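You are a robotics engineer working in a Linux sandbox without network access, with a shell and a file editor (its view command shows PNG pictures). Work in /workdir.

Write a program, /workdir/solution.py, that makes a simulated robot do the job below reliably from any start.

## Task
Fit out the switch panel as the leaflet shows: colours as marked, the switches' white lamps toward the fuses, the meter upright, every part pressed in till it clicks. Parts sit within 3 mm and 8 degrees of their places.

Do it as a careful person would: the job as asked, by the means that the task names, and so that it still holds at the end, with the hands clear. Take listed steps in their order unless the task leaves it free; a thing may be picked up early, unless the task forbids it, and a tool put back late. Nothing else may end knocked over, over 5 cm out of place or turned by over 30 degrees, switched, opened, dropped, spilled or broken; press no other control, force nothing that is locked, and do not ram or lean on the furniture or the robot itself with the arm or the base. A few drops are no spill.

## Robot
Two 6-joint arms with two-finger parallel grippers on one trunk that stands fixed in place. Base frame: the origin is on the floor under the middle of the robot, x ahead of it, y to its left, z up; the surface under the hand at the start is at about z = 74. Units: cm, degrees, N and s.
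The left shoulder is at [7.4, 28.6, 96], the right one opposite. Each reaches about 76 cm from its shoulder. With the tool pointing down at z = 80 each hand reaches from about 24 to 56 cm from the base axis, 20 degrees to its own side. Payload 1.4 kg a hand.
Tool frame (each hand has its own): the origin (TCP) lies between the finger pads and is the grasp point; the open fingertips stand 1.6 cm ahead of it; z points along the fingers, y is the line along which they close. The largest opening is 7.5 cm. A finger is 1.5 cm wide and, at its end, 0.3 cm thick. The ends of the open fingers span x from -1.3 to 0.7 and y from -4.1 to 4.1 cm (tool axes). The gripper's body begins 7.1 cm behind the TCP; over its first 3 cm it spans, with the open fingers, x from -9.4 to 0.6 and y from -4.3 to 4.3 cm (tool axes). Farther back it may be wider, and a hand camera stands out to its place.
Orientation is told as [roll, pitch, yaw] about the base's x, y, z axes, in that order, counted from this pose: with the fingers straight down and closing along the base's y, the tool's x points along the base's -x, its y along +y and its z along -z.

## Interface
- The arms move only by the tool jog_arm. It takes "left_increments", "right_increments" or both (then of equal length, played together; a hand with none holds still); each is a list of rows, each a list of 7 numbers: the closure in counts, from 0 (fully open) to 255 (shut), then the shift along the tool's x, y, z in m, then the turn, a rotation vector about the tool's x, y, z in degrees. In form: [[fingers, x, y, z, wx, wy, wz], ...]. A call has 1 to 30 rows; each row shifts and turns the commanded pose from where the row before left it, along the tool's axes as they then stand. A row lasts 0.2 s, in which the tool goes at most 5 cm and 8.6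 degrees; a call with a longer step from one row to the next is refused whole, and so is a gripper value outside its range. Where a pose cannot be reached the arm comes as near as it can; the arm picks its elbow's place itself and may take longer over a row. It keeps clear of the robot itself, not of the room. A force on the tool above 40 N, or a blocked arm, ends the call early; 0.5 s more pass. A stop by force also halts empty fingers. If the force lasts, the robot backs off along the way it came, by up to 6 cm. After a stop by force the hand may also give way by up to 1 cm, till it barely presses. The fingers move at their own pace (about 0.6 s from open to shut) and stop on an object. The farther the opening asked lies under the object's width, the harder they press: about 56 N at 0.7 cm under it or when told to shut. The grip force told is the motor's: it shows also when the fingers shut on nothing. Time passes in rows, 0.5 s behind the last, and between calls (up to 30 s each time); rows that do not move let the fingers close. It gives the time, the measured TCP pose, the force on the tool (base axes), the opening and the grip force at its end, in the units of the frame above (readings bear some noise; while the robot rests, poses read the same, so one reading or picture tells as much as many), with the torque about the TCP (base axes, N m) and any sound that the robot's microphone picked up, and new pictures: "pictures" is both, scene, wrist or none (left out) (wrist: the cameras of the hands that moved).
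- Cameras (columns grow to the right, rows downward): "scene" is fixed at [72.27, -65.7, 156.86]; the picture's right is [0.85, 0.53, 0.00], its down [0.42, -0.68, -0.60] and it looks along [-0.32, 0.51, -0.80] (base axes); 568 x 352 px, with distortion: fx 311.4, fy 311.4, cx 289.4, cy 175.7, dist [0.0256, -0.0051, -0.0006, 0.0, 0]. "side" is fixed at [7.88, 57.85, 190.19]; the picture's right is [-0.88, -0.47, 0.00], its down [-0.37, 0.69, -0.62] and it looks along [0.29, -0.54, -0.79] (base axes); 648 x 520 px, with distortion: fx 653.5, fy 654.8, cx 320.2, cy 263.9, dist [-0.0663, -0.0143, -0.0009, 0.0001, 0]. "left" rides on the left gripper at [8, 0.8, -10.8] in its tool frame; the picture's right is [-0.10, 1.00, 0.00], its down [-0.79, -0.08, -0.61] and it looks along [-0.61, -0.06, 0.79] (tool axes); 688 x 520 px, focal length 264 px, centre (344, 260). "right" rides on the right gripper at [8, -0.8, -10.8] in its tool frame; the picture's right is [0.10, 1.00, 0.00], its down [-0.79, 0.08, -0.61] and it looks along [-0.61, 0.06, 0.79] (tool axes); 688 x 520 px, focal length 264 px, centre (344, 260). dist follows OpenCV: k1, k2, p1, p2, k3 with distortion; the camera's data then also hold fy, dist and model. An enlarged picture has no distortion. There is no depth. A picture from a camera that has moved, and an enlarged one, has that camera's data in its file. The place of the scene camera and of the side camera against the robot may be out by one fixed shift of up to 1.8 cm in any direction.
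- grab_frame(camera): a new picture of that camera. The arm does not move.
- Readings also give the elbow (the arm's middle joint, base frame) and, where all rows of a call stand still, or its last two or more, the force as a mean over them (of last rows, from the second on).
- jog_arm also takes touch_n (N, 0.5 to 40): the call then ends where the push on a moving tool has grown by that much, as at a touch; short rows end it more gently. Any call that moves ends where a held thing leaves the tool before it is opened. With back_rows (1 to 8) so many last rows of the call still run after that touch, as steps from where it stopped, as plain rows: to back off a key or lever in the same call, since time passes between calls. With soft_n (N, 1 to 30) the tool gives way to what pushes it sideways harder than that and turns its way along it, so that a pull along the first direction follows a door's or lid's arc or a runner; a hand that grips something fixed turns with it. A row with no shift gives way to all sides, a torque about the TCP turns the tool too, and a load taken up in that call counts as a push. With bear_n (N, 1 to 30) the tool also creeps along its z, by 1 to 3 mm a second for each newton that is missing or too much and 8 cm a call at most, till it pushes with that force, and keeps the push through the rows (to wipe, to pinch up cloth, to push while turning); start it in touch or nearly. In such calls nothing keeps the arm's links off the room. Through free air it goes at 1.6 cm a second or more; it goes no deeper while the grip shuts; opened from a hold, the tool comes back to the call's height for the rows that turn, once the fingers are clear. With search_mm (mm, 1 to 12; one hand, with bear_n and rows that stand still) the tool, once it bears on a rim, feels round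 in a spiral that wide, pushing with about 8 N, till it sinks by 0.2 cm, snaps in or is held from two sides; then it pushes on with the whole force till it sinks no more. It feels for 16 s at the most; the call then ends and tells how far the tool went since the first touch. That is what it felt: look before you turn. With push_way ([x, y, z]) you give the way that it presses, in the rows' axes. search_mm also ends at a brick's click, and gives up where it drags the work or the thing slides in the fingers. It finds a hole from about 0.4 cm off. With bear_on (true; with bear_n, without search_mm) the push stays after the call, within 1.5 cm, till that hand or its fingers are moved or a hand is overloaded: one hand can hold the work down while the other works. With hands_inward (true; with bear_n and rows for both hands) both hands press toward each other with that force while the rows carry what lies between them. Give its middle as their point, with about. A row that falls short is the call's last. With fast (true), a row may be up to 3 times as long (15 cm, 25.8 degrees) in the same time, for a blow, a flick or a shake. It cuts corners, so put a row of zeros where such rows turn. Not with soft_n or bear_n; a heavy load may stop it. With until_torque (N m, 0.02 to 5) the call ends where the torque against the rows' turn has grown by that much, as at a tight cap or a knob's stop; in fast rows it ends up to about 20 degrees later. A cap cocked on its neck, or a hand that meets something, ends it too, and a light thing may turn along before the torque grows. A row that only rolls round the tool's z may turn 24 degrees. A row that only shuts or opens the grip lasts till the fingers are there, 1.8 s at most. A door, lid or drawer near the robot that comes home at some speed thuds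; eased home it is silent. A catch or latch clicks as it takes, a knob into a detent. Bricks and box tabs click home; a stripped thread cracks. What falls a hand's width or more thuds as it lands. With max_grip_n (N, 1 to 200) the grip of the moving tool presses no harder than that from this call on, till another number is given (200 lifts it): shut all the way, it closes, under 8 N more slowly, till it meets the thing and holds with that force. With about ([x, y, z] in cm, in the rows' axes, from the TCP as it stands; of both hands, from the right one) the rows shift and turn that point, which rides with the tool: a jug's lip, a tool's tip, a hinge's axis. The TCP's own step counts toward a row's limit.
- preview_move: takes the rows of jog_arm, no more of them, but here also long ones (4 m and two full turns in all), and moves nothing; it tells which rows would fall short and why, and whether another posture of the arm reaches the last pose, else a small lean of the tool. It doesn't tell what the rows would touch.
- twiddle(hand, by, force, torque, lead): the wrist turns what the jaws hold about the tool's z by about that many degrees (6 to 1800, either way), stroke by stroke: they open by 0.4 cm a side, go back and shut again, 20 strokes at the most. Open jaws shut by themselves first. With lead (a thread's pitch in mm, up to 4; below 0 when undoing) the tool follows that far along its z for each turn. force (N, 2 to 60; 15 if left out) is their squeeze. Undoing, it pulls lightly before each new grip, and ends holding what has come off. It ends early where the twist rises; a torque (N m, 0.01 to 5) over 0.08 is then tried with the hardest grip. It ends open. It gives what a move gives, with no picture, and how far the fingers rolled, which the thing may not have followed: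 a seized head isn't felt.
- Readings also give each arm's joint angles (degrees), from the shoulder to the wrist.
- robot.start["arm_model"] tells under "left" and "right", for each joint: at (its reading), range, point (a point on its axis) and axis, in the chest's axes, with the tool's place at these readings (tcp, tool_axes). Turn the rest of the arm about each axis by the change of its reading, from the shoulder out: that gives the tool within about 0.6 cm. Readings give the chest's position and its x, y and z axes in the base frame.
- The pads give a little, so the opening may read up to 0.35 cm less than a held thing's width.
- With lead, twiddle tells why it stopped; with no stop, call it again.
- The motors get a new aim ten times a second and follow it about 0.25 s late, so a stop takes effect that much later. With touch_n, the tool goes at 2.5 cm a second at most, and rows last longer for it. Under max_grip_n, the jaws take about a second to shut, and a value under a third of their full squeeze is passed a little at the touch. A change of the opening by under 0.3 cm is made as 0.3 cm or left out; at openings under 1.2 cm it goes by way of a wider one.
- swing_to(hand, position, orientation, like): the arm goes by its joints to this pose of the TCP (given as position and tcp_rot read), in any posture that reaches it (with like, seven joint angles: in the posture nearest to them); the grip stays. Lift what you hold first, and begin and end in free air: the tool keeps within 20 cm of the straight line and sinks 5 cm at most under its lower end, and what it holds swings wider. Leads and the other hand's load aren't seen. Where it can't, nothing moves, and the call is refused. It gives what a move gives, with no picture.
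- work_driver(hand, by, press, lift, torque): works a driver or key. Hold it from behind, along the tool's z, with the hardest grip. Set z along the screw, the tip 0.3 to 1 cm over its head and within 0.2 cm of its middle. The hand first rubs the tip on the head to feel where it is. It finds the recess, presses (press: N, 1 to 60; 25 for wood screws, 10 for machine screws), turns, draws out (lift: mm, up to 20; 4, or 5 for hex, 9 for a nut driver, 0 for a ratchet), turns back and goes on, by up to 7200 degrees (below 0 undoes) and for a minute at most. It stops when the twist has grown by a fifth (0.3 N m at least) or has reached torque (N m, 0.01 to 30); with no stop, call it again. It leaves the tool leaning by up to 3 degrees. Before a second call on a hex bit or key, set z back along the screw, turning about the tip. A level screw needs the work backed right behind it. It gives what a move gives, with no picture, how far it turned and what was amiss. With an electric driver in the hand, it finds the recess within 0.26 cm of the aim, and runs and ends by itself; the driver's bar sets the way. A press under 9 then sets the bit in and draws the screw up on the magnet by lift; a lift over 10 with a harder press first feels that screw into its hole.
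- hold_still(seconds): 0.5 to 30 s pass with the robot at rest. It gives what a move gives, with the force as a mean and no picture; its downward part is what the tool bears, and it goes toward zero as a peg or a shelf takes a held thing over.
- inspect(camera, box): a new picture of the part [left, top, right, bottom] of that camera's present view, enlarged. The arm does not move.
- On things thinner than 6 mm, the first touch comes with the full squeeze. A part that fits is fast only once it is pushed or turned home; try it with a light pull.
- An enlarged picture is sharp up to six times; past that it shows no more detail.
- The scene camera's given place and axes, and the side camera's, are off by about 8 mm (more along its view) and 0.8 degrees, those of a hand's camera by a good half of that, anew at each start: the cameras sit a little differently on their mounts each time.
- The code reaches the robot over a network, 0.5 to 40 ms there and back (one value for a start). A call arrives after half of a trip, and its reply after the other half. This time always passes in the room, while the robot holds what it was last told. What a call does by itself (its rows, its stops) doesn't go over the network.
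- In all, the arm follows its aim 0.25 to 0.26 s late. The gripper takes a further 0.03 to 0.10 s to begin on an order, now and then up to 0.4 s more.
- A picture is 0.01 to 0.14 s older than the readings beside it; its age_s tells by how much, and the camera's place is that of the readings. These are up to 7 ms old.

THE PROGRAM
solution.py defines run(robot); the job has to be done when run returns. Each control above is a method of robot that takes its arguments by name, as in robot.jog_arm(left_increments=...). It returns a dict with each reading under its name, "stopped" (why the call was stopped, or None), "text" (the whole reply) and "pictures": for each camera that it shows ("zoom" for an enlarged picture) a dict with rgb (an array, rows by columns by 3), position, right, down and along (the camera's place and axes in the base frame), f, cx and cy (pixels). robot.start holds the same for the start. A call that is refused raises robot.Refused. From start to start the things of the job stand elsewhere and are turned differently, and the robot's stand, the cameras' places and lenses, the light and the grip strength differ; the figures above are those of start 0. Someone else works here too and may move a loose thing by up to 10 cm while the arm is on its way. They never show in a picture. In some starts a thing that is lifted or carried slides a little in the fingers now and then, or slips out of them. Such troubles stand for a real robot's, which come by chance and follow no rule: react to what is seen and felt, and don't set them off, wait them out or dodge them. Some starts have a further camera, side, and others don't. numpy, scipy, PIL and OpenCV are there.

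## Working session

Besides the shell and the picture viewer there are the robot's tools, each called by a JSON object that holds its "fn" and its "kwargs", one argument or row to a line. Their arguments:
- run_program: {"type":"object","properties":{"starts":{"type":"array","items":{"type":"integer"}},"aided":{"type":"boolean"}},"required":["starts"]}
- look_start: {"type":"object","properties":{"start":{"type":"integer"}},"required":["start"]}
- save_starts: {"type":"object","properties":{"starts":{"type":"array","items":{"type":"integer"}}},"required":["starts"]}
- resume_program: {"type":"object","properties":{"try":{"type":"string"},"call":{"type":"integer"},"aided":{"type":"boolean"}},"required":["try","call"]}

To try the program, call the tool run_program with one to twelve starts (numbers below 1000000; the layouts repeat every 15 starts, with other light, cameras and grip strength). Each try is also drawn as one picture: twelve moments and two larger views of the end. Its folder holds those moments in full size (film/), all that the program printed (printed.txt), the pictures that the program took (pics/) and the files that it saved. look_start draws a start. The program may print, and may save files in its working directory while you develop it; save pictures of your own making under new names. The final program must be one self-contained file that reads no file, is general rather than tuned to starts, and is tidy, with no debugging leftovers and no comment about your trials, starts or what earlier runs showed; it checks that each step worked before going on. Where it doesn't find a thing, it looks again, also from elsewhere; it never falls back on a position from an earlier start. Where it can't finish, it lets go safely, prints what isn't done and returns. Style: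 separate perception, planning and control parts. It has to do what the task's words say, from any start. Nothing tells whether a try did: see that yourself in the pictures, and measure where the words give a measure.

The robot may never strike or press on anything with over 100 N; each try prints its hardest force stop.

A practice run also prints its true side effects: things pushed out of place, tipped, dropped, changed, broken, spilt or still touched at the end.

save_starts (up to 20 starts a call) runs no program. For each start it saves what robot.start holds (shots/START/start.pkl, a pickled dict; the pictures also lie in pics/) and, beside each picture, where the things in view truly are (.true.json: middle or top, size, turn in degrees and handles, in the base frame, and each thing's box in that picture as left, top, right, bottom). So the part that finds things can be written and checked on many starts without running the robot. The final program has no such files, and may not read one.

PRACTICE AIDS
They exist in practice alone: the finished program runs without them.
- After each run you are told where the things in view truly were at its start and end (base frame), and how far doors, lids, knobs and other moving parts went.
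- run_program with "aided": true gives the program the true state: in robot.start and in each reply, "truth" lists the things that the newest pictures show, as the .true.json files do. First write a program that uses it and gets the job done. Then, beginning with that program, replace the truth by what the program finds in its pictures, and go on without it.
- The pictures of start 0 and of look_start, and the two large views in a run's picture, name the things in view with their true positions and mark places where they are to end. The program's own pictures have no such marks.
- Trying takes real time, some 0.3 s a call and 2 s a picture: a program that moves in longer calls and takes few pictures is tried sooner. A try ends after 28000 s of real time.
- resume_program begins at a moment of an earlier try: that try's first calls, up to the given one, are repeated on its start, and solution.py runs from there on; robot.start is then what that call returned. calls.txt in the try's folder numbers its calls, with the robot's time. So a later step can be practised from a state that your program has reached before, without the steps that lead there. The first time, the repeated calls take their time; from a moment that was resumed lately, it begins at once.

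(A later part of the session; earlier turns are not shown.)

```bash
cd /workdir && cat src/f1_calibration.py src/f2_finding.py; grep -v "joints allow a turn about the tool's z of: [^']*\"\(, 'stops so far: [0-9]*'\)\?\] None" runs/023_start0/log.txt | cut -c1-230 | sed -n '/f42 plugged/,$p'
```

```text
# =============================================================================================
# Perception: calibrating the arms on the panel
# =============================================================================================

JOINT_PLAY = 0.1        # degrees that a joint may lie off its reading by chance


class Sighting:
    """The panel as a hand's camera saw it, and the joint readings that went with it."""

    def __init__(self, chain, q, fit):
        self.chain, self.q = chain, q
        frames = chain.frames(q)
        self.in_camera = inv(frames[-1] @ chain.mount) @ fit.pose
        J = jacobian(frames, apply(fit.pose, PANEL.centre))
        J[3:] = np.radians(J[3:])
        scatter = np.linalg.inv(fit.information + 1e-3 * np.eye(6)) + JOINT_PLAY ** 2 * J @ J.T
        scatter += np.diag([0.04] * 3 + [0.015] * 3) ** 2
        self.whitening = np.linalg.cholesky(np.linalg.inv(scatter)).T

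    def miss(self, panel):
        """How far from the panel the arm, as now calibrated, saw it."""
        seen = self.chain.tool(self.q) @ self.chain.mount @ self.in_camera
        return np.linalg.norm(seen[:3, 3] - panel[:3, 3])


def find_fingertip(view, tool, tip):
    """The camera's ray to a fingertip that stands out against the bench, or None."""
    patch = Patch(view, apply(tool, tip), 1.0, 100)
    patch.clear[:] = 1
    dark = (patch.likeness("black") > 0.5).astype(np.uint8)
    _, labels, stats, _ = cv2.connectedComponentsWithStats(dark)
    if len(stats) != 2 or not dark[-1].any():
        return None
    rows, columns = np.nonzero(dark)
    crest = rows < rows.min() + 8
    if rows.min() < 10 or not 10 < np.ptp(columns[crest]) < 40:
        return None
    ray = patch.rays([columns[crest].mean(), rows.min()])
    return view.camera[:3, :3].T @ ray


def panel_pose(x, y, yaw):
    return pose(rot(yaw * EZ), [x, y, TABLE + PANEL_HEIGHT])


def levelled(panel):
    return panel_pose(*panel[:2, 3], heading(panel[:3, 0]))


def calibrate(sightings, panel):
    """Sets the arms' errors so that all sightings agree, and gives the panel's pose."""
    chains = list({id(sighting.chain): sighting.chain for sighting in sightings}.values())
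    groups = [[s for s in sightings if s.chain is chain] for chain in chains]

    def misses(x):
        panel, out = panel_pose(*x[:3]), []
        for chain, group, errors in zip(chains, groups, np.split(x[3:], len(chains))):
            chain.set_errors(errors)
            seen = (chain.tool(np.array([s.q for s in group])) @ chain.mount
                    @ np.array([s.in_camera for s in group]))
            miss = np.c_[rotvec(seen[:, :3, :3] @ panel[:3, :3].T),
                         apply(seen, PANEL.centre) - apply(panel, PANEL.centre)]
            miss = (np.array([s.whitening for s in group]) @ miss[..., None])[..., 0]
            out += [(miss / (1 + np.mean(miss ** 2, axis=1, keepdims=True) / 9) ** 0.25).ravel(),
                    errors / chain.SPREAD]
            out += [np.cross(apply(inv(chain.mount), tip), ray) / 0.03 for tip, ray in chain.fingertips]
        return np.concatenate(out)

    start = np.concatenate([[*panel[:2, 3], heading(panel[:3, 0])]] + [c.errors for c in chains])
    best = least_squares(misses, start, method="lm").x
    misses(best)
    return panel_pose(*best[:3])


def most_telling(chain, known, choices):
    """Of these joint angles, the ones at which one more sighting would tell the most."""
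    errors, joints = chain.errors, np.concatenate([np.reshape(known, (-1, 6)), choices])
    back = inv(chain.tool(joints) @ chain.mount)
    slopes = []
    for change in np.diag(chain.SPREAD * 0.01):
        chain.set_errors(errors + change)
        slopes.append(twist_of(back @ chain.tool(joints) @ chain.mount) * 100)
    chain.set_errors(errors)
    J = np.stack(slopes, axis=-1) / np.array([0.15] * 3 + [0.06] * 3)[:, None]
    gains = np.swapaxes(J, 1, 2) @ J
    sofar = np.eye(len(errors)) + gains[:len(known)].sum(axis=0)
    return choices[np.argmax(np.linalg.slogdet(sofar + gains[len(known):])[1])]
# =============================================================================================
# Perception: finding things on the bench
# =============================================================================================

MAP_STEP = 0.25
MAP_X, MAP_Y = np.arange(20, 92, MAP_STEP), np.arange(-74, 60, MAP_STEP)


def map_points(height):
    return np.stack(np.broadcast_arrays(MAP_X[:, None], MAP_Y, height), axis=-1)


def level_map(view, height, blinds=()):
    """The view's colours on a level grid over the bench, and where the view shows that grid."""
    points = map_points(height)
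    seen = view.with_blinds(blinds).shows(points.reshape(-1, 3), grown=0.4).reshape(points.shape[:2])
    return view.logs(view.sample(np.clip(view.project(points), -9, 9999))), seen


def find_panel(view):
    """The panel's fit in a wide view, or None."""
    logs, seen = level_map(view, TABLE + PANEL_HEIGHT)
    dark = likeness("black", logs) * seen * (MAP_X[:, None] > 28) * (MAP_X[:, None] < 72)
    dark = cv2.GaussianBlur(dark.astype(np.float32), (0, 0), 5 / MAP_STEP)
    near = map_points(TABLE)[np.unravel_index(dark.argmax(), dark.shape)]
    fits = [fit_shape(PANEL, guess, [view], [5, 5, 8, 3, 3, 3], (1.5, 1, 0.7, 0.4, 0.25, 0.15))
            for guess in rough_poses(PANEL, [shift(PANEL_HEIGHT * EZ)], view, near, 7, count=3)]
    best = max(fits, key=lambda fit: fit.share * (fit.count > 150))
    return best if best.share > 0.5 and best.count > 150 else None


def best_placement(evidence, pattern, radius, yaws):
    """The pose on the bench at which a pattern of weights, a function of x and y, scores best."""
    line = np.arange(-radius, radius + MAP_STEP / 2, MAP_STEP)
    grid = np.stack(np.broadcast_arrays(line[:, None], line, 0), axis=-1)
    placements = []
    for yaw in yaws:
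        x, y, _ = np.moveaxis(grid @ rot(yaw * EZ), -1, 0)
        weights = pattern(x, y).astype(np.float32)
        scores = cv2.filter2D(evidence.astype(np.float32), -1, weights, borderType=cv2.BORDER_CONSTANT)
        cell = np.unravel_index(scores.argmax(), scores.shape)
        placements.append((scores[cell], pose(rot(yaw * EZ), [MAP_X[cell[0]], MAP_Y[cell[1]], TABLE])))
    return max(placements, key=lambda placement: placement[0])


def find_leaflet(views):
    """The pose of the leaflet, from where its front meets the wood in wide views; or None."""
    logs, seen = map(np.array, zip(*[level_map(view, TABLE) for view in views]))
    bare = (likeness("timber", logs) * seen).max(axis=0)
    depth, _, width = LEAFLET.high

    def pattern(x, y):
        inside = (np.abs(x + depth - 2) < 2) & (np.abs(y) < width)
        around = (np.abs(x + depth - 0.5) < 3.5) & (np.abs(y) < width + 3) & ~inside
        return around / around.sum() - inside / inside.sum()

    score, T = best_placement((2 * bare - 1) * seen.any(axis=0), pattern, 28, np.arange(-45, 45, 1.0))
    return T @ turn(EX, 90) if score > 1.2 else None


def find_wooden_block(views, blinds):
    """The pose of the wooden block, from its row of dark slots in wide views; or None."""
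    logs, seen = map(np.array, zip(*[level_map(view, TABLE + WOODEN_BLOCK.high[2], blinds) for view in views]))
    dark = (ramp(logs[..., 1], 0.1, -0.6) * seen).sum(axis=0) / np.maximum(seen.sum(axis=0), 1)

    def pattern(x, y):
        points = np.stack([x, y, np.ones_like(x)], axis=-1)
        top, *slots = [(points @ prism.planes[:4, [0, 1, 3]].T).max(axis=-1) < 0 for prism in WOODEN_BLOCK.prisms]
        slots = np.any(slots, axis=0)
        rest = (top & ~slots) * (1 + 9 * (np.abs(y) < 0.3))
        return slots / slots.sum() - 1.5 * rest / rest.sum()

    score, T = best_placement(dark, pattern, 10, np.arange(0, 360, 2.0))
    return T if score > 0.2 else None


def find_blobs(view, colours, blinds):
    """Where a wide view shows these colours: the colour, the place, whether it lies amid wood."""
    logs = view.logs(cv2.GaussianBlur(view.rgb.astype(np.float32), (0, 0), 0.7))
    view, wooden = view.with_blinds(blinds), likeness("timber", logs)
    blobs = []
    for colour in sorted(colours):
        pixels = np.argwhere(likeness(colour, logs) > 0.4)[:, ::-1]
        points = view.on_level(pixels, TABLE + 0.6)
        kept = np.all((points[:, :2] > [MAP_X[0], MAP_Y[0]]) & (points[:, :2] < [MAP_X[-1], MAP_Y[-1]]), axis=1)
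        kept[kept] = view.shows(points[kept], grown=0.3)
        pixels, points = pixels[kept], points[kept]
        mask = np.zeros(view.rgb.shape[:2], np.uint8)
        mask[pixels[:, 1], pixels[:, 0]] = 1
        labels = cv2.connectedComponents(cv2.dilate(mask, np.ones((5, 5))))[1]
        depths = apply(inv(view.camera), points)[:, 2]
        areas = depths ** 3 / np.linalg.norm(points - view.eye, axis=1) / view.lens[0, 0] ** 2
        owners = labels[pixels[:, 1], pixels[:, 0]]
        for label in np.unique(owners):
            area, spot = areas[owners == label].sum(), points[owners == label]
            if (0.2 if colour in TINTS else 1.5) < area < 70 and np.ptp(spot, axis=0).max() < 24:
                inner, outer = (cv2.dilate(np.uint8(labels == label), np.ones((n, n))) for n in (9, 17))
                blobs.append((area, colour, spot.mean(axis=0), wooden[outer > inner].mean() > 0.3))
    return [blob[1:] for blob in sorted(blobs, key=lambda blob: (blob[1] not in TINTS, -blob[0]))]


   f42 plugged_finding blue fuse su0.51 sh1.00 in0.9 [-5.34  1.41 -1.95  0.03 -0.03  0.35] 0.3s
[408s c173 r339] press blue fuse
   f43 panel [-0.07  0.08  0.1  -0.1  -0.01 -0.06]
   -> reach miss [ 0.13  0.02 -0.1 ]
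     push 3 tip[0.1  0.12 0.02] z80.16 bend[ 0.04  0.81  0.82 -0.03  0.64  0.13] F[4.9, 1.6, 4.1]
     push 6 tip[ 0.07  0.14 -0.03] z80.10 bend[-0.01  1.89  1.23  0.46  1.45  0.04] F[3.8, 1.2, 7.1]
     push 9 tip[0.09 0.1  0.01] z80.10 bend[ 0.08  2.96  1.88  0.7   2.39 -0.03] F[0.8, 1.9, 9.4]
     push 12 tip[ 0.19  0.2  -0.06] z80.03 bend[ 0.04  3.99  2.3   1.56  3.33 -0.11] F[2.9, 1.5, 11.7]
     push 15 tip[ 0.22  0.26 -0.03] z79.97 bend[ 0.01  5.2   2.61  2.24  4.24 -0.29] F[2.8, 1.2, 14.8]
     push 18 tip[ 0.17  0.23 -0.  ] z79.95 bend[ 0.01  6.23  3.35  2.28  5.07 -0.37] F[-2.6, -0.7, 16.5]
     push 21 tip[ 0.17  0.23 -0.02] z79.91 bend[ 0.04  7.17  4.09  2.53  5.99 -0.35] F[-1.6, -0.3, 19.9]
     push 24 tip[-0.02  0.2  -0.11] z79.79 bend[-0.01  8.16  4.64  2.54  6.83 -0.43] F[0.7, -0.6, 22.9]
   TEXT ["right joints allow a turn about the tool's z of: [30.0, -60.0]", 'heard: snap', 'stops so far: 3, the hardest at 40 N', 'stopped in row 4 (right hand): the force on the tool passed its limit at 40 N (the readings are fro
SETBACK stopped in row 4 (right hand): the force on the tool passed its limit at 40 N (the readings are from after the stop); the commanded pose is now the measured one
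   TEXT ["right joints allow a turn about the tool's z of: [30.0, -40.0]", 'stops so far: 3, the hardest at 40 N'] None
   TEXT ["right joints allow a turn about the tool's z of: [50.0, -190.0]", 'stops so far: 3, the hardest at 40 N'] None
   f44 panel [-0.17 -0.02 -0.09  0.15  0.02 -0.04]
   f45 plugged_finding blue fuse su0.42 sh1.00 in0.3 [ 1.11  0.67  0.3   0.   -0.01 -0.25] 0.3s
[452s c194 r372] press blue fuse
   TEXT ["right joints allow a turn about the tool's z of: [50.0, -190.0]", 'stops so far: 3, the hardest at 40 N'] None
   TEXT ["right joints allow a turn about the tool's z of: [40.0, -20.0]", 'stops so far: 3, the hardest at 40 N'] None
   TEXT ["right joints allow a turn about the tool's z of: [40.0, -20.0]", 'stops so far: 3, the hardest at 40 N'] None
   f46 panel [ 0.   -0.01  0.08 -0.07  0.04 -0.08]
   TEXT ["right joints allow a turn about the tool's z of: [50.0, -20.0]", 'stops so far: 3, the hardest at 40 N'] None
   TEXT ["right joints allow a turn about the tool's z of: [50.0, -20.0]", 'stops so far: 3, the hardest at 40 N'] None
   -> reach miss [-0.03 -0.05 -0.05]
   TEXT ["right joints allow a turn about the tool's z of: [50.0, -20.0]", 'stops so far: 3, the hardest at 40 N'] None
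     push 3 tip[ 0.21 -0.3   0.11] z79.64 bend[ 0.1   1.04  0.52 -0.15 -0.79  0.1 ] F[-4.3, -4.1, 1.6]
   TEXT ["right joints allow a turn about the tool's z of: [50.0, -20.0]", 'stops so far: 3, the hardest at 40 N'] None
     push 6 tip[ 0.17 -0.21  0.07] z79.59 bend[ 0.    2.12  0.95  0.31 -1.72  0.07] F[-1.9, -0.9, 5.6]
   TEXT ["right joints allow a turn about the tool's z of: [50.0, -20.0]", 'stops so far: 3, the hardest at 40 N'] None
     push 9 tip[ 0.17 -0.22  0.07] z79.60 bend[ 0.03  3.19  1.5   0.57 -2.66  0.23] F[-0.7, -0.9, 8.4]
   TEXT ["right joints allow a turn about the tool's z of: [60.0, -20.0]", 'stops so far: 3, the hardest at 40 N'] None
     push 12 tip[ 0.14 -0.22  0.03] z79.56 bend[ 0.03  4.37  1.76  1.09 -3.6   0.2 ] F[-4.5, -2.6, 10.5]
   TEXT ["right joints allow a turn about the tool's z of: [60.0, -20.0]", 'stops so far: 3, the hardest at 40 N'] None
     push 15 tip[ 0.15 -0.2   0.02] z79.55 bend[-0.    5.19  2.74  1.06 -4.63  0.25] F[-1.9, -1.0, 13.7]
   TEXT ["right joints allow a turn about the tool's z of: [60.0, -20.0]", 'stops so far: 3, the hardest at 40 N'] None
     push 18 tip[ 0.14 -0.26  0.  ] z79.53 bend[ 0.1   6.14  3.5   1.15 -5.49  0.21] F[-1.2, -0.2, 17.2]
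   TEXT ["right joints allow a turn about the tool's z of: [70.0, -20.0]", 'stops so far: 3, the hardest at 40 N'] None
     push 21 tip[ 0.07 -0.32 -0.11] z79.42 bend[ 0.09  7.24  3.72  1.57 -6.53  0.28] F[1.6, 0.3, 19.1]
   TEXT ["right joints allow a turn about the tool's z of: [70.0, -20.0]", 'stops so far: 3, the hardest at 40 N'] None
     push 24 tip[ 0.09 -0.34 -0.06] z79.47 bend[ 0.15  8.35  4.29  1.84 -7.45  0.34] F[-3.1, -1.8, 23.4]
   TEXT ["right joints allow a turn about the tool's z of: [80.0, -20.0]", 'stops so far: 3, the hardest at 40 N'] None
     push 27 tip[ 0.02 -0.4  -0.2 ] z79.33 bend[ 0.18  9.33  4.69  2.16 -8.39  0.4 ] F[1.3, 1.4, 26.9]
   TEXT ["right joints allow a turn about the tool's z of: [210.0, -20.0]", 'stops so far: 3, the hardest at 40 N'] None
     push 30 tip[-0.2  -0.42 -0.68] z78.85 bend[ 0.08  9.75  5.43  2.18 -9.33  0.45] F[1.7, 0.2, 28.3]
   TEXT ["right joints allow a turn about the tool's z of: [50.0, -20.0]", 'stops so far: 4, the hardest at 40 N', 'stopped in row 5 (right hand): the arm was blocked (hand on something outside); the commanded pose is now the meas
SETBACK stopped in row 5 (right hand): the arm was blocked (hand on something outside); the commanded pose is now the measured one
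   TEXT ["right joints allow a turn about the tool's z of: [40.0, -20.0]", 'stops so far: 4, the hardest at 40 N'] None
   TEXT ["right joints allow a turn about the tool's z of: [200.0, -30.0]", 'stops so far: 4, the hardest at 40 N'] None
   f47 track power outlet su0.69 sh0.99 in1.0 [ 0.34 -0.42  1.05 -0.02 -0.04  0.04] 0.2s
[499s c217 r410] carry power outlet fit right w3.60 lean0>0 at[ 46.05 -45.97] to[ 45.73 -20.39] tip[ 0.   -0.9   1.24]
   TEXT ["right joints allow a turn about the tool's z of: [200.0, -30.0]", 'stops so far: 4, the hardest at 40 N'] None
   TEXT ["right joints allow a turn about the tool's z of: [40.0, -200.0]", 'stops so far: 4, the hardest at 40 N'] None
   TEXT ["right joints allow a turn about the tool's z of: [40.0, -200.0]", 'stops so far: 4, the hardest at 40 N'] None
   f48 track power outlet su0.68 sh0.99 in1.0 [-0.29  0.31 -1.38 -0.1  -0.18 -0.07] 0.2s
   TEXT ["right joints allow a turn about the tool's z of: [40.0, -200.0]", 'stops so far: 4, the hardest at 40 N'] None
   TEXT ["right joints allow a turn about the tool's z of: [40.0, -200.0]", 'stops so far: 4, the hardest at 40 N'] None
   TEXT ["right joints allow a turn about the tool's z of: [40.0, -200.0]", 'stops so far: 4, the hardest at 40 N'] None
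   -> reach miss [0.03 0.06 0.  ]
   f49 track power outlet su0.72 sh0.98 in1.0 [ 0.21  0.1   1.26 -0.01  0.05  0.04] 0.2s
   TEXT ["right joints allow a turn about the tool's z of: [40.0, -200.0]", 'stops so far: 4, the hardest at 40 N'] None
   TEXT ["right joints allow a turn about the tool's z of: [40.0, -200.0]", 'stops so far: 4, the hardest at 40 N'] None
   f50 held_finding power outlet su0.70 sh0.96 in0.9 [ 0.39  0.35  0.01 -0.03  0.03  0.04] 0.1s
   -> picked open3.46 vs plan [-0.35 -0.76 -0.01 -0.11  0.01 -0.06]
[529s c229 r426] insert 
   TEXT ["right joints allow a turn about the tool's z of: [110.0, -130.0]", 'stops so far: 4, the hardest at 40 N'] None
   TEXT ["right joints allow a turn about the tool's z of: [110.0, -130.0]", 'stops so far: 4, the hardest at 40 N'] None
   f51 held_finding power outlet su0.78 sh0.80 in0.9 [-0.3   0.06  0.02 -0.   -0.02  0.02] 0.4s
   f52 panel [-0.05  0.02 -0.01 -0.05 -0.09 -0.04]
   TEXT ["right joints allow a turn about the tool's z of: [110.0, -130.0]", 'stops so far: 4, the hardest at 40 N'] None
   TEXT ["right joints allow a turn about the tool's z of: [110.0, -130.0]", 'stops so far: 4, the hardest at 40 N'] None
   TEXT ["right joints allow a turn about the tool's z of: [110.0, -130.0]", 'stops so far: 4, the hardest at 40 N'] None
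   -> reach miss [ 0.1  -0.06  0.05]
   TEXT ["right joints allow a turn about the tool's z of: [110.0, -130.0]", 'stops so far: 4, the hardest at 40 N'] None
   TEXT ["right joints allow a turn about the tool's z of: [110.0, -130.0]", 'stops so far: 4, the hardest at 40 N'] None
   -> enter [ 1. -1.] depth0.73 rel[ 0.16  0.78 -0.11 -0.03  0.04 -0.75] lean1
   TEXT ["right joints allow a turn about the tool's z of: [110.0, -130.0]", 'stops so far: 4, the hardest at 40 N'] None
   TEXT ["right joints allow a turn about the tool's z of: [110.0, -130.0]", 'stops so far: 4, the hardest at 40 N'] None
   TEXT ["right joints allow a turn about the tool's z of: [110.0, -130.0]", 'stops so far: 4, the hardest at 40 N'] None
   TEXT ["right joints allow a turn about the tool's z of: [110.0, -130.0]", 'stops so far: 4, the hardest at 40 N'] None
   f53 panel [ 0.01  0.04 -0.01  0.05  0.04 -0.04]
   f54 plugged_finding power outlet su0.75 sh1.00 in0.9 [-0.88  0.92  0.33 -0.    0.05  1.16] 0.4s
[568s c244 r466] press power outlet
   TEXT ["right joints allow a turn about the tool's z of: [110.0, -130.0]", 'stops so far: 4, the hardest at 40 N'] None
   TEXT ["right joints allow a turn about the tool's z of: [30.0, -210.0]", 'stops so far: 4, the hardest at 40 N'] None
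   f55 panel [-0.01  0.16  0.04 -0.08  0.02  0.  ]
   TEXT ["right joints allow a turn about the tool's z of: [30.0, -210.0]", 'stops so far: 4, the hardest at 40 N'] None
   TEXT ["right joints allow a turn about the tool's z of: [30.0, -210.0]", 'stops so far: 4, the hardest at 40 N'] None
   TEXT ["right joints allow a turn about the tool's z of: [30.0, -210.0]", 'stops so far: 4, the hardest at 40 N'] None
   -> reach miss [-0.1   0.04 -0.1 ]
   TEXT ["right joints allow a turn about the tool's z of: [30.0, -210.0]", 'stops so far: 4, the hardest at 40 N'] None
     push 3 tip[-0.35 -0.08 -0.46] z79.54 bend[ 0.02  0.44 -0.21 -0.04  0.31  0.12] F[-4.2, -0.4, -0.3]
   TEXT ["right joints allow a turn about the tool's z of: [30.0, -210.0]", 'stops so far: 4, the hardest at 40 N'] None
     push 6 tip[-0.36 -0.08 -0.33] z79.21 bend[-0.12  1.29  0.63 -0.66  0.82  0.12] F[-1.2, -0.2, 2.3]
   TEXT ["right joints allow a turn about the tool's z of: [30.0, -210.0]", 'stops so far: 4, the hardest at 40 N'] None
     push 9 tip[-0.29 -0.17 -0.22] z78.98 bend[-0.01  2.17  1.33 -1.01  1.6   0.13] F[1.3, 0.4, 7.8]
   TEXT ["right joints allow a turn about the tool's z of: [30.0, -210.0]", 'stops so far: 4, the hardest at 40 N'] None
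     push 12 tip[-0.29 -0.18 -0.04] z78.95 bend[ 0.04  3.18  1.95 -1.47  2.47  0.13] F[1.3, 0.6, 11.0]
   TEXT ["right joints allow a turn about the tool's z of: [30.0, -210.0]", 'stops so far: 4, the hardest at 40 N'] None
     push 15 tip[-0.33 -0.09 -0.04] z78.91 bend[-0.11  4.07  2.34 -1.56  3.27  0.04] F[-0.6, -0.6, 14.1]
   TEXT ["right joints allow a turn about the tool's z of: [30.0, -210.0]", 'stops so far: 4, the hardest at 40 N'] None
     push 18 tip[-0.3  -0.15 -0.12] z78.79 bend[ 0.01  4.93  2.55 -1.28  4.16  0.05] F[1.3, 0.7, 17.6]
   TEXT ["right joints allow a turn about the tool's z of: [30.0, -210.0]", 'stops so far: 4, the hardest at 40 N'] None
     push 21 tip[-0.33 -0.06 -0.24] z78.59 bend[-0.15  5.52  3.15 -1.44  4.93 -0.04] F[-1.7, 1.3, 18.6]
   TEXT ["right joints allow a turn about the tool's z of: [30.0, -210.0]", 'stops so far: 4, the hardest at 40 N'] None
     push 24 tip[-0.29 -0.1  -0.23] z78.61 bend[-0.06  6.35  3.67 -1.55  5.82 -0.04] F[-0.7, 1.5, 22.0]
   TEXT ["right joints allow a turn about the tool's z of: [30.0, -210.0]", 'stops so far: 4, the hardest at 40 N'] None
     push 27 tip[-0.46 -0.1  -0.35] z78.49 bend[-0.09  7.02  4.11 -1.91  6.63 -0.15] F[-1.1, 1.3, 25.1]
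   TEXT ["right joints allow a turn about the tool's z of: [30.0, -210.0]", 'stops so far: 4, the hardest at 40 N'] None
     push 30 tip[-0.52 -0.12 -0.38] z78.45 bend[-0.09  7.87  4.48 -1.99  7.42 -0.03] F[2.0, 1.4, 27.9]
   TEXT ["right joints allow a turn about the tool's z of: [30.0, -210.0]", 'stops so far: 4, the hardest at 40 N'] None
     push 33 tip[-0.69 -0.11 -0.76] z78.07 bend[-0.16  8.38  4.56 -1.68  8.19 -0.13] F[1.5, 1.0, 29.5]
   TEXT ["right joints allow a turn about the tool's z of: [30.0, -210.0]", 'stops so far: 4, the hardest at 40 N'] None
   TEXT ["right joints allow a turn about the tool's z of: [30.0, -210.0]", 'stops so far: 4, the hardest at 40 N'] None
   TEXT ["right joints allow a turn about the tool's z of: [30.0, -210.0]", 'stops so far: 4, the hardest at 40 N'] None
   -> click False
   TEXT ["right joints allow a turn about the tool's z of: [30.0, -210.0]", 'stops so far: 4, the hardest at 40 N'] None
   f56 panel [-0.07  0.01 -0.02  0.01 -0.03 -0.04]
   f57 plugged_finding power outlet su0.84 sh0.98 in0.7 [0.2  4.65 0.29 0.01 0.02 0.75] 0.4s
[620s c267 r507] press power outlet
   TEXT ["right joints allow a turn about the tool's z of: [30.0, -210.0]", 'stops so far: 4, the hardest at 40 N'] None
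   TEXT ["right joints allow a turn about the tool's z of: [30.0, -210.0]", 'stops so far: 4, the hardest at 40 N'] None
   f58 panel [-0.12  0.13 -0.01  0.04 -0.   -0.02]
   TEXT ["right joints allow a turn about the tool's z of: [30.0, -210.0]", 'stops so far: 4, the hardest at 40 N'] None
   TEXT ["right joints allow a turn about the tool's z of: [30.0, -210.0]", 'stops so far: 4, the hardest at 40 N'] None
   -> reach miss [ 0.04  0.03 -0.07]
   TEXT ["right joints allow a turn about the tool's z of: [30.0, -210.0]", 'stops so far: 4, the hardest at 40 N'] None
     push 3 tip[-0.02 -0.07 -0.35] z79.24 bend[0.02 0.36 0.25 0.08 0.23 0.06] F[0.6, 0.2, 1.1]
   TEXT ["right joints allow a turn about the tool's z of: [30.0, -210.0]", 'stops so far: 4, the hardest at 40 N'] None
     push 6 tip[-0.05 -0.15 -0.15] z79.08 bend[ 0.06  1.5   0.7  -0.28  0.9   0.07] F[0.2, 0.5, 3.7]
   TEXT ["right joints allow a turn about the tool's z of: [30.0, -210.0]", 'stops so far: 4, the hardest at 40 N'] None
     push 9 tip[-0.05 -0.19 -0.2 ] z78.88 bend[ 0.12  2.21  1.29 -0.5   1.71  0.08] F[-0.3, 1.0, 8.2]
   TEXT ["right joints allow a turn about the tool's z of: [30.0, -210.0]", 'stops so far: 4, the hardest at 40 N'] None
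     push 12 tip[-0.08 -0.1  -0.01] z78.86 bend[-0.04  3.37  1.66 -0.74  2.48 -0.02] F[1.3, 0.8, 10.8]
   TEXT ["right joints allow a turn about the tool's z of: [30.0, -210.0]", 'stops so far: 4, the hardest at 40 N'] None
     push 15 tip[-0.09 -0.05 -0.15] z78.71 bend[-0.04  3.98  2.14 -0.71  3.47 -0.01] F[-2.0, 0.1, 14.4]
   TEXT ["right joints allow a turn about the tool's z of: [30.0, -210.0]", 'stops so far: 4, the hardest at 40 N'] None
     push 18 tip[-0.09 -0.02 -0.15] z78.67 bend[-0.04  4.67  2.86 -1.08  4.35 -0.01] F[-1.7, -0.4, 16.7]
   TEXT ["right joints allow a turn about the tool's z of: [30.0, -210.0]", 'stops so far: 4, the hardest at 40 N'] None
     push 21 tip[-0.08 -0.   -0.16] z78.66 bend[-0.08  5.54  3.26 -1.08  5.16 -0.01] F[2.0, 0.6, 19.3]
   TEXT ["right joints allow a turn about the tool's z of: [30.0, -210.0]", 'stops so far: 4, the hardest at 40 N'] None
     push 24 tip[-0.15 -0.07 -0.23] z78.60 bend[ 0.01  6.33  3.63 -1.23  6.01 -0.1 ] F[0.5, 0.3, 22.3]
   TEXT ["right joints allow a turn about the tool's z of: [30.0, -210.0]", 'stops so far: 4, the hardest at 40 N'] None
     push 27 tip[-0.22 -0.09 -0.33] z78.50 bend[-0.06  7.13  3.94 -1.24  6.63 -0.1 ] F[-0.4, -0.1, 25.4]
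   TEXT ["right joints allow a turn about the tool's z of: [30.0, -210.0]", 'stops so far: 4, the hardest at 40 N'] None
     push 30 tip[-0.32 -0.08 -0.47] z78.35 bend[-0.12  7.8   4.35 -1.34  7.4   0.  ] F[-0.2, 0.4, 26.3]
   TEXT ["right joints allow a turn about the tool's z of: [30.0, -210.0]", 'stops so far: 4, the hardest at 40 N'] None
     push 33 tip[-0.45 -0.11 -0.75] z78.07 bend[-0.24  8.22  4.89 -1.52  7.91  0.02] F[-1.6, 1.1, 29.7]
   TEXT ["right joints allow a turn about the tool's z of: [30.0, -210.0]", 'stops so far: 4, the hardest at 40 N'] None
   TEXT ["right joints allow a turn about the tool's z of: [30.0, -210.0]", 'stops so far: 4, the hardest at 40 N'] None
   TEXT ["right joints allow a turn about the tool's z of: [30.0, -210.0]", 'stops so far: 4, the hardest at 40 N'] None
   -> click False
   TEXT ["right joints allow a turn about the tool's z of: [30.0, -210.0]", 'stops so far: 4, the hardest at 40 N'] None
   f59 panel [-0.1   0.01  0.03  0.01 -0.01 -0.02]
   f60 plugged_finding power outlet su0.79 sh0.96 in0.6 [-0.15  6.03  0.24 -0.03  0.01  0.59] 0.4s
[665s c289 r540] press power outlet
   TEXT ["right joints allow a turn about the tool's z of: [30.0, -210.0]", 'stops so far: 4, the hardest at 40 N'] None
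   TEXT ["right joints allow a turn about the tool's z of: [30.0, -210.0]", 'stops so far: 4, the hardest at 40 N'] None
   f61 panel [-0.06  0.14  0.06 -0.1  -0.    0.01]
   TEXT ["right joints allow a turn about the tool's z of: [30.0, -210.0]", 'stops so far: 4, the hardest at 40 N'] None
   TEXT ["right joints allow a turn about the tool's z of: [30.0, -210.0]", 'stops so far: 4, the hardest at 40 N'] None
   TEXT ["right joints allow a turn about the tool's z of: [30.0, -210.0]", 'stops so far: 4, the hardest at 40 N'] None
   -> reach miss [ 0.01  0.02 -0.12]
   TEXT ["right joints allow a turn about the tool's z of: [30.0, -210.0]", 'stops so far: 4, the hardest at 40 N'] None
     push 3 tip[-0.2  -0.06 -0.45] z78.99 bend[-0.02  0.31  0.07 -0.01  0.22  0.1 ] F[0.8, 0.6, -0.2]
   TEXT ["right joints allow a turn about the tool's z of: [30.0, -210.0]", 'stops so far: 4, the hardest at 40 N'] None
     push 6 tip[-0.21 -0.16 -0.19] z78.80 bend[-0.09  1.47  0.73 -0.63  0.59  0.11] F[-2.8, -0.7, 2.7]
   TEXT ["right joints allow a turn about the tool's z of: [30.0, -210.0]", 'stops so far: 4, the hardest at 40 N'] None
     push 9 tip[-0.15 -0.09 -0.28] z78.57 bend[-0.14  2.17  1.2  -0.52  1.5   0.  ] F[1.7, 0.4, 7.8]
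   TEXT ["right joints allow a turn about the tool's z of: [30.0, -210.0]", 'stops so far: 4, the hardest at 40 N'] None
     push 12 tip[-0.16 -0.08 -0.29] z78.56 bend[-0.13  3.01  1.62 -0.58  2.39  0.02] F[0.9, 1.3, 11.7]
   TEXT ["right joints allow a turn about the tool's z of: [30.0, -210.0]", 'stops so far: 4, the hardest at 40 N'] None
     push 15 tip[-0.19 -0.07 -0.32] z78.53 bend[-0.11  3.79  2.1  -0.71  3.27  0.12] F[0.0, 0.2, 13.3]
   TEXT ["right joints allow a turn about the tool's z of: [30.0, -210.0]", 'stops so far: 4, the hardest at 40 N'] None
     push 18 tip[-0.19 -0.07 -0.33] z78.52 bend[-0.13  4.59  2.6  -0.82  4.07  0.13] F[1.0, 1.6, 16.0]
   TEXT ["right joints allow a turn about the tool's z of: [30.0, -210.0]", 'stops so far: 4, the hardest at 40 N'] None
     push 21 tip[-0.19 -0.06 -0.35] z78.50 bend[-0.18  5.42  3.07 -0.94  4.83  0.03] F[-1.3, 0.0, 19.1]
   TEXT ["right joints allow a turn about the tool's z of: [30.0, -210.0]", 'stops so far: 4, the hardest at 40 N'] None
     push 24 tip[-0.2  -0.02 -0.36] z78.49 bend[-0.24  6.16  3.68 -1.17  5.65  0.04] F[-1.2, 0.6, 21.3]
   TEXT ["right joints allow a turn about the tool's z of: [30.0, -210.0]", 'stops so far: 4, the hardest at 40 N'] None
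     push 27 tip[-0.37 -0.   -0.71] z78.14 bend[-0.31  6.63  3.89 -1.06  6.43 -0.16] F[0.9, 2.2, 24.1]
   TEXT ["right joints allow a turn about the tool's z of: [30.0, -210.0]", 'stops so far: 4, the hardest at 40 N'] None
     push 30 tip[-0.4  -0.01 -0.73] z78.12 bend[-0.28  7.41  4.4  -1.26  7.3  -0.16] F[0.3, 2.3, 27.5]
   TEXT ["right joints allow a turn about the tool's z of: [30.0, -210.0]", 'stops so far: 4, the hardest at 40 N'] None
     push 33 tip[-0.57 -0.   -1.09] z77.76 bend[-0.34  7.77  4.78 -1.28  8.11 -0.15] F[0.1, 2.0, 27.3]
   TEXT ["right joints allow a turn about the tool's z of: [30.0, -210.0]", 'stops so far: 4, the hardest at 40 N'] None
   TEXT ["right joints allow a turn about the tool's z of: [30.0, -210.0]", 'stops so far: 4, the hardest at 40 N'] None
   TEXT ["right joints allow a turn about the tool's z of: [30.0, -210.0]", 'stops so far: 4, the hardest at 40 N'] None
   -> click False
   TEXT ["right joints allow a turn about the tool's z of: [120.0, -120.0]", 'stops so far: 4, the hardest at 40 N'] None
```

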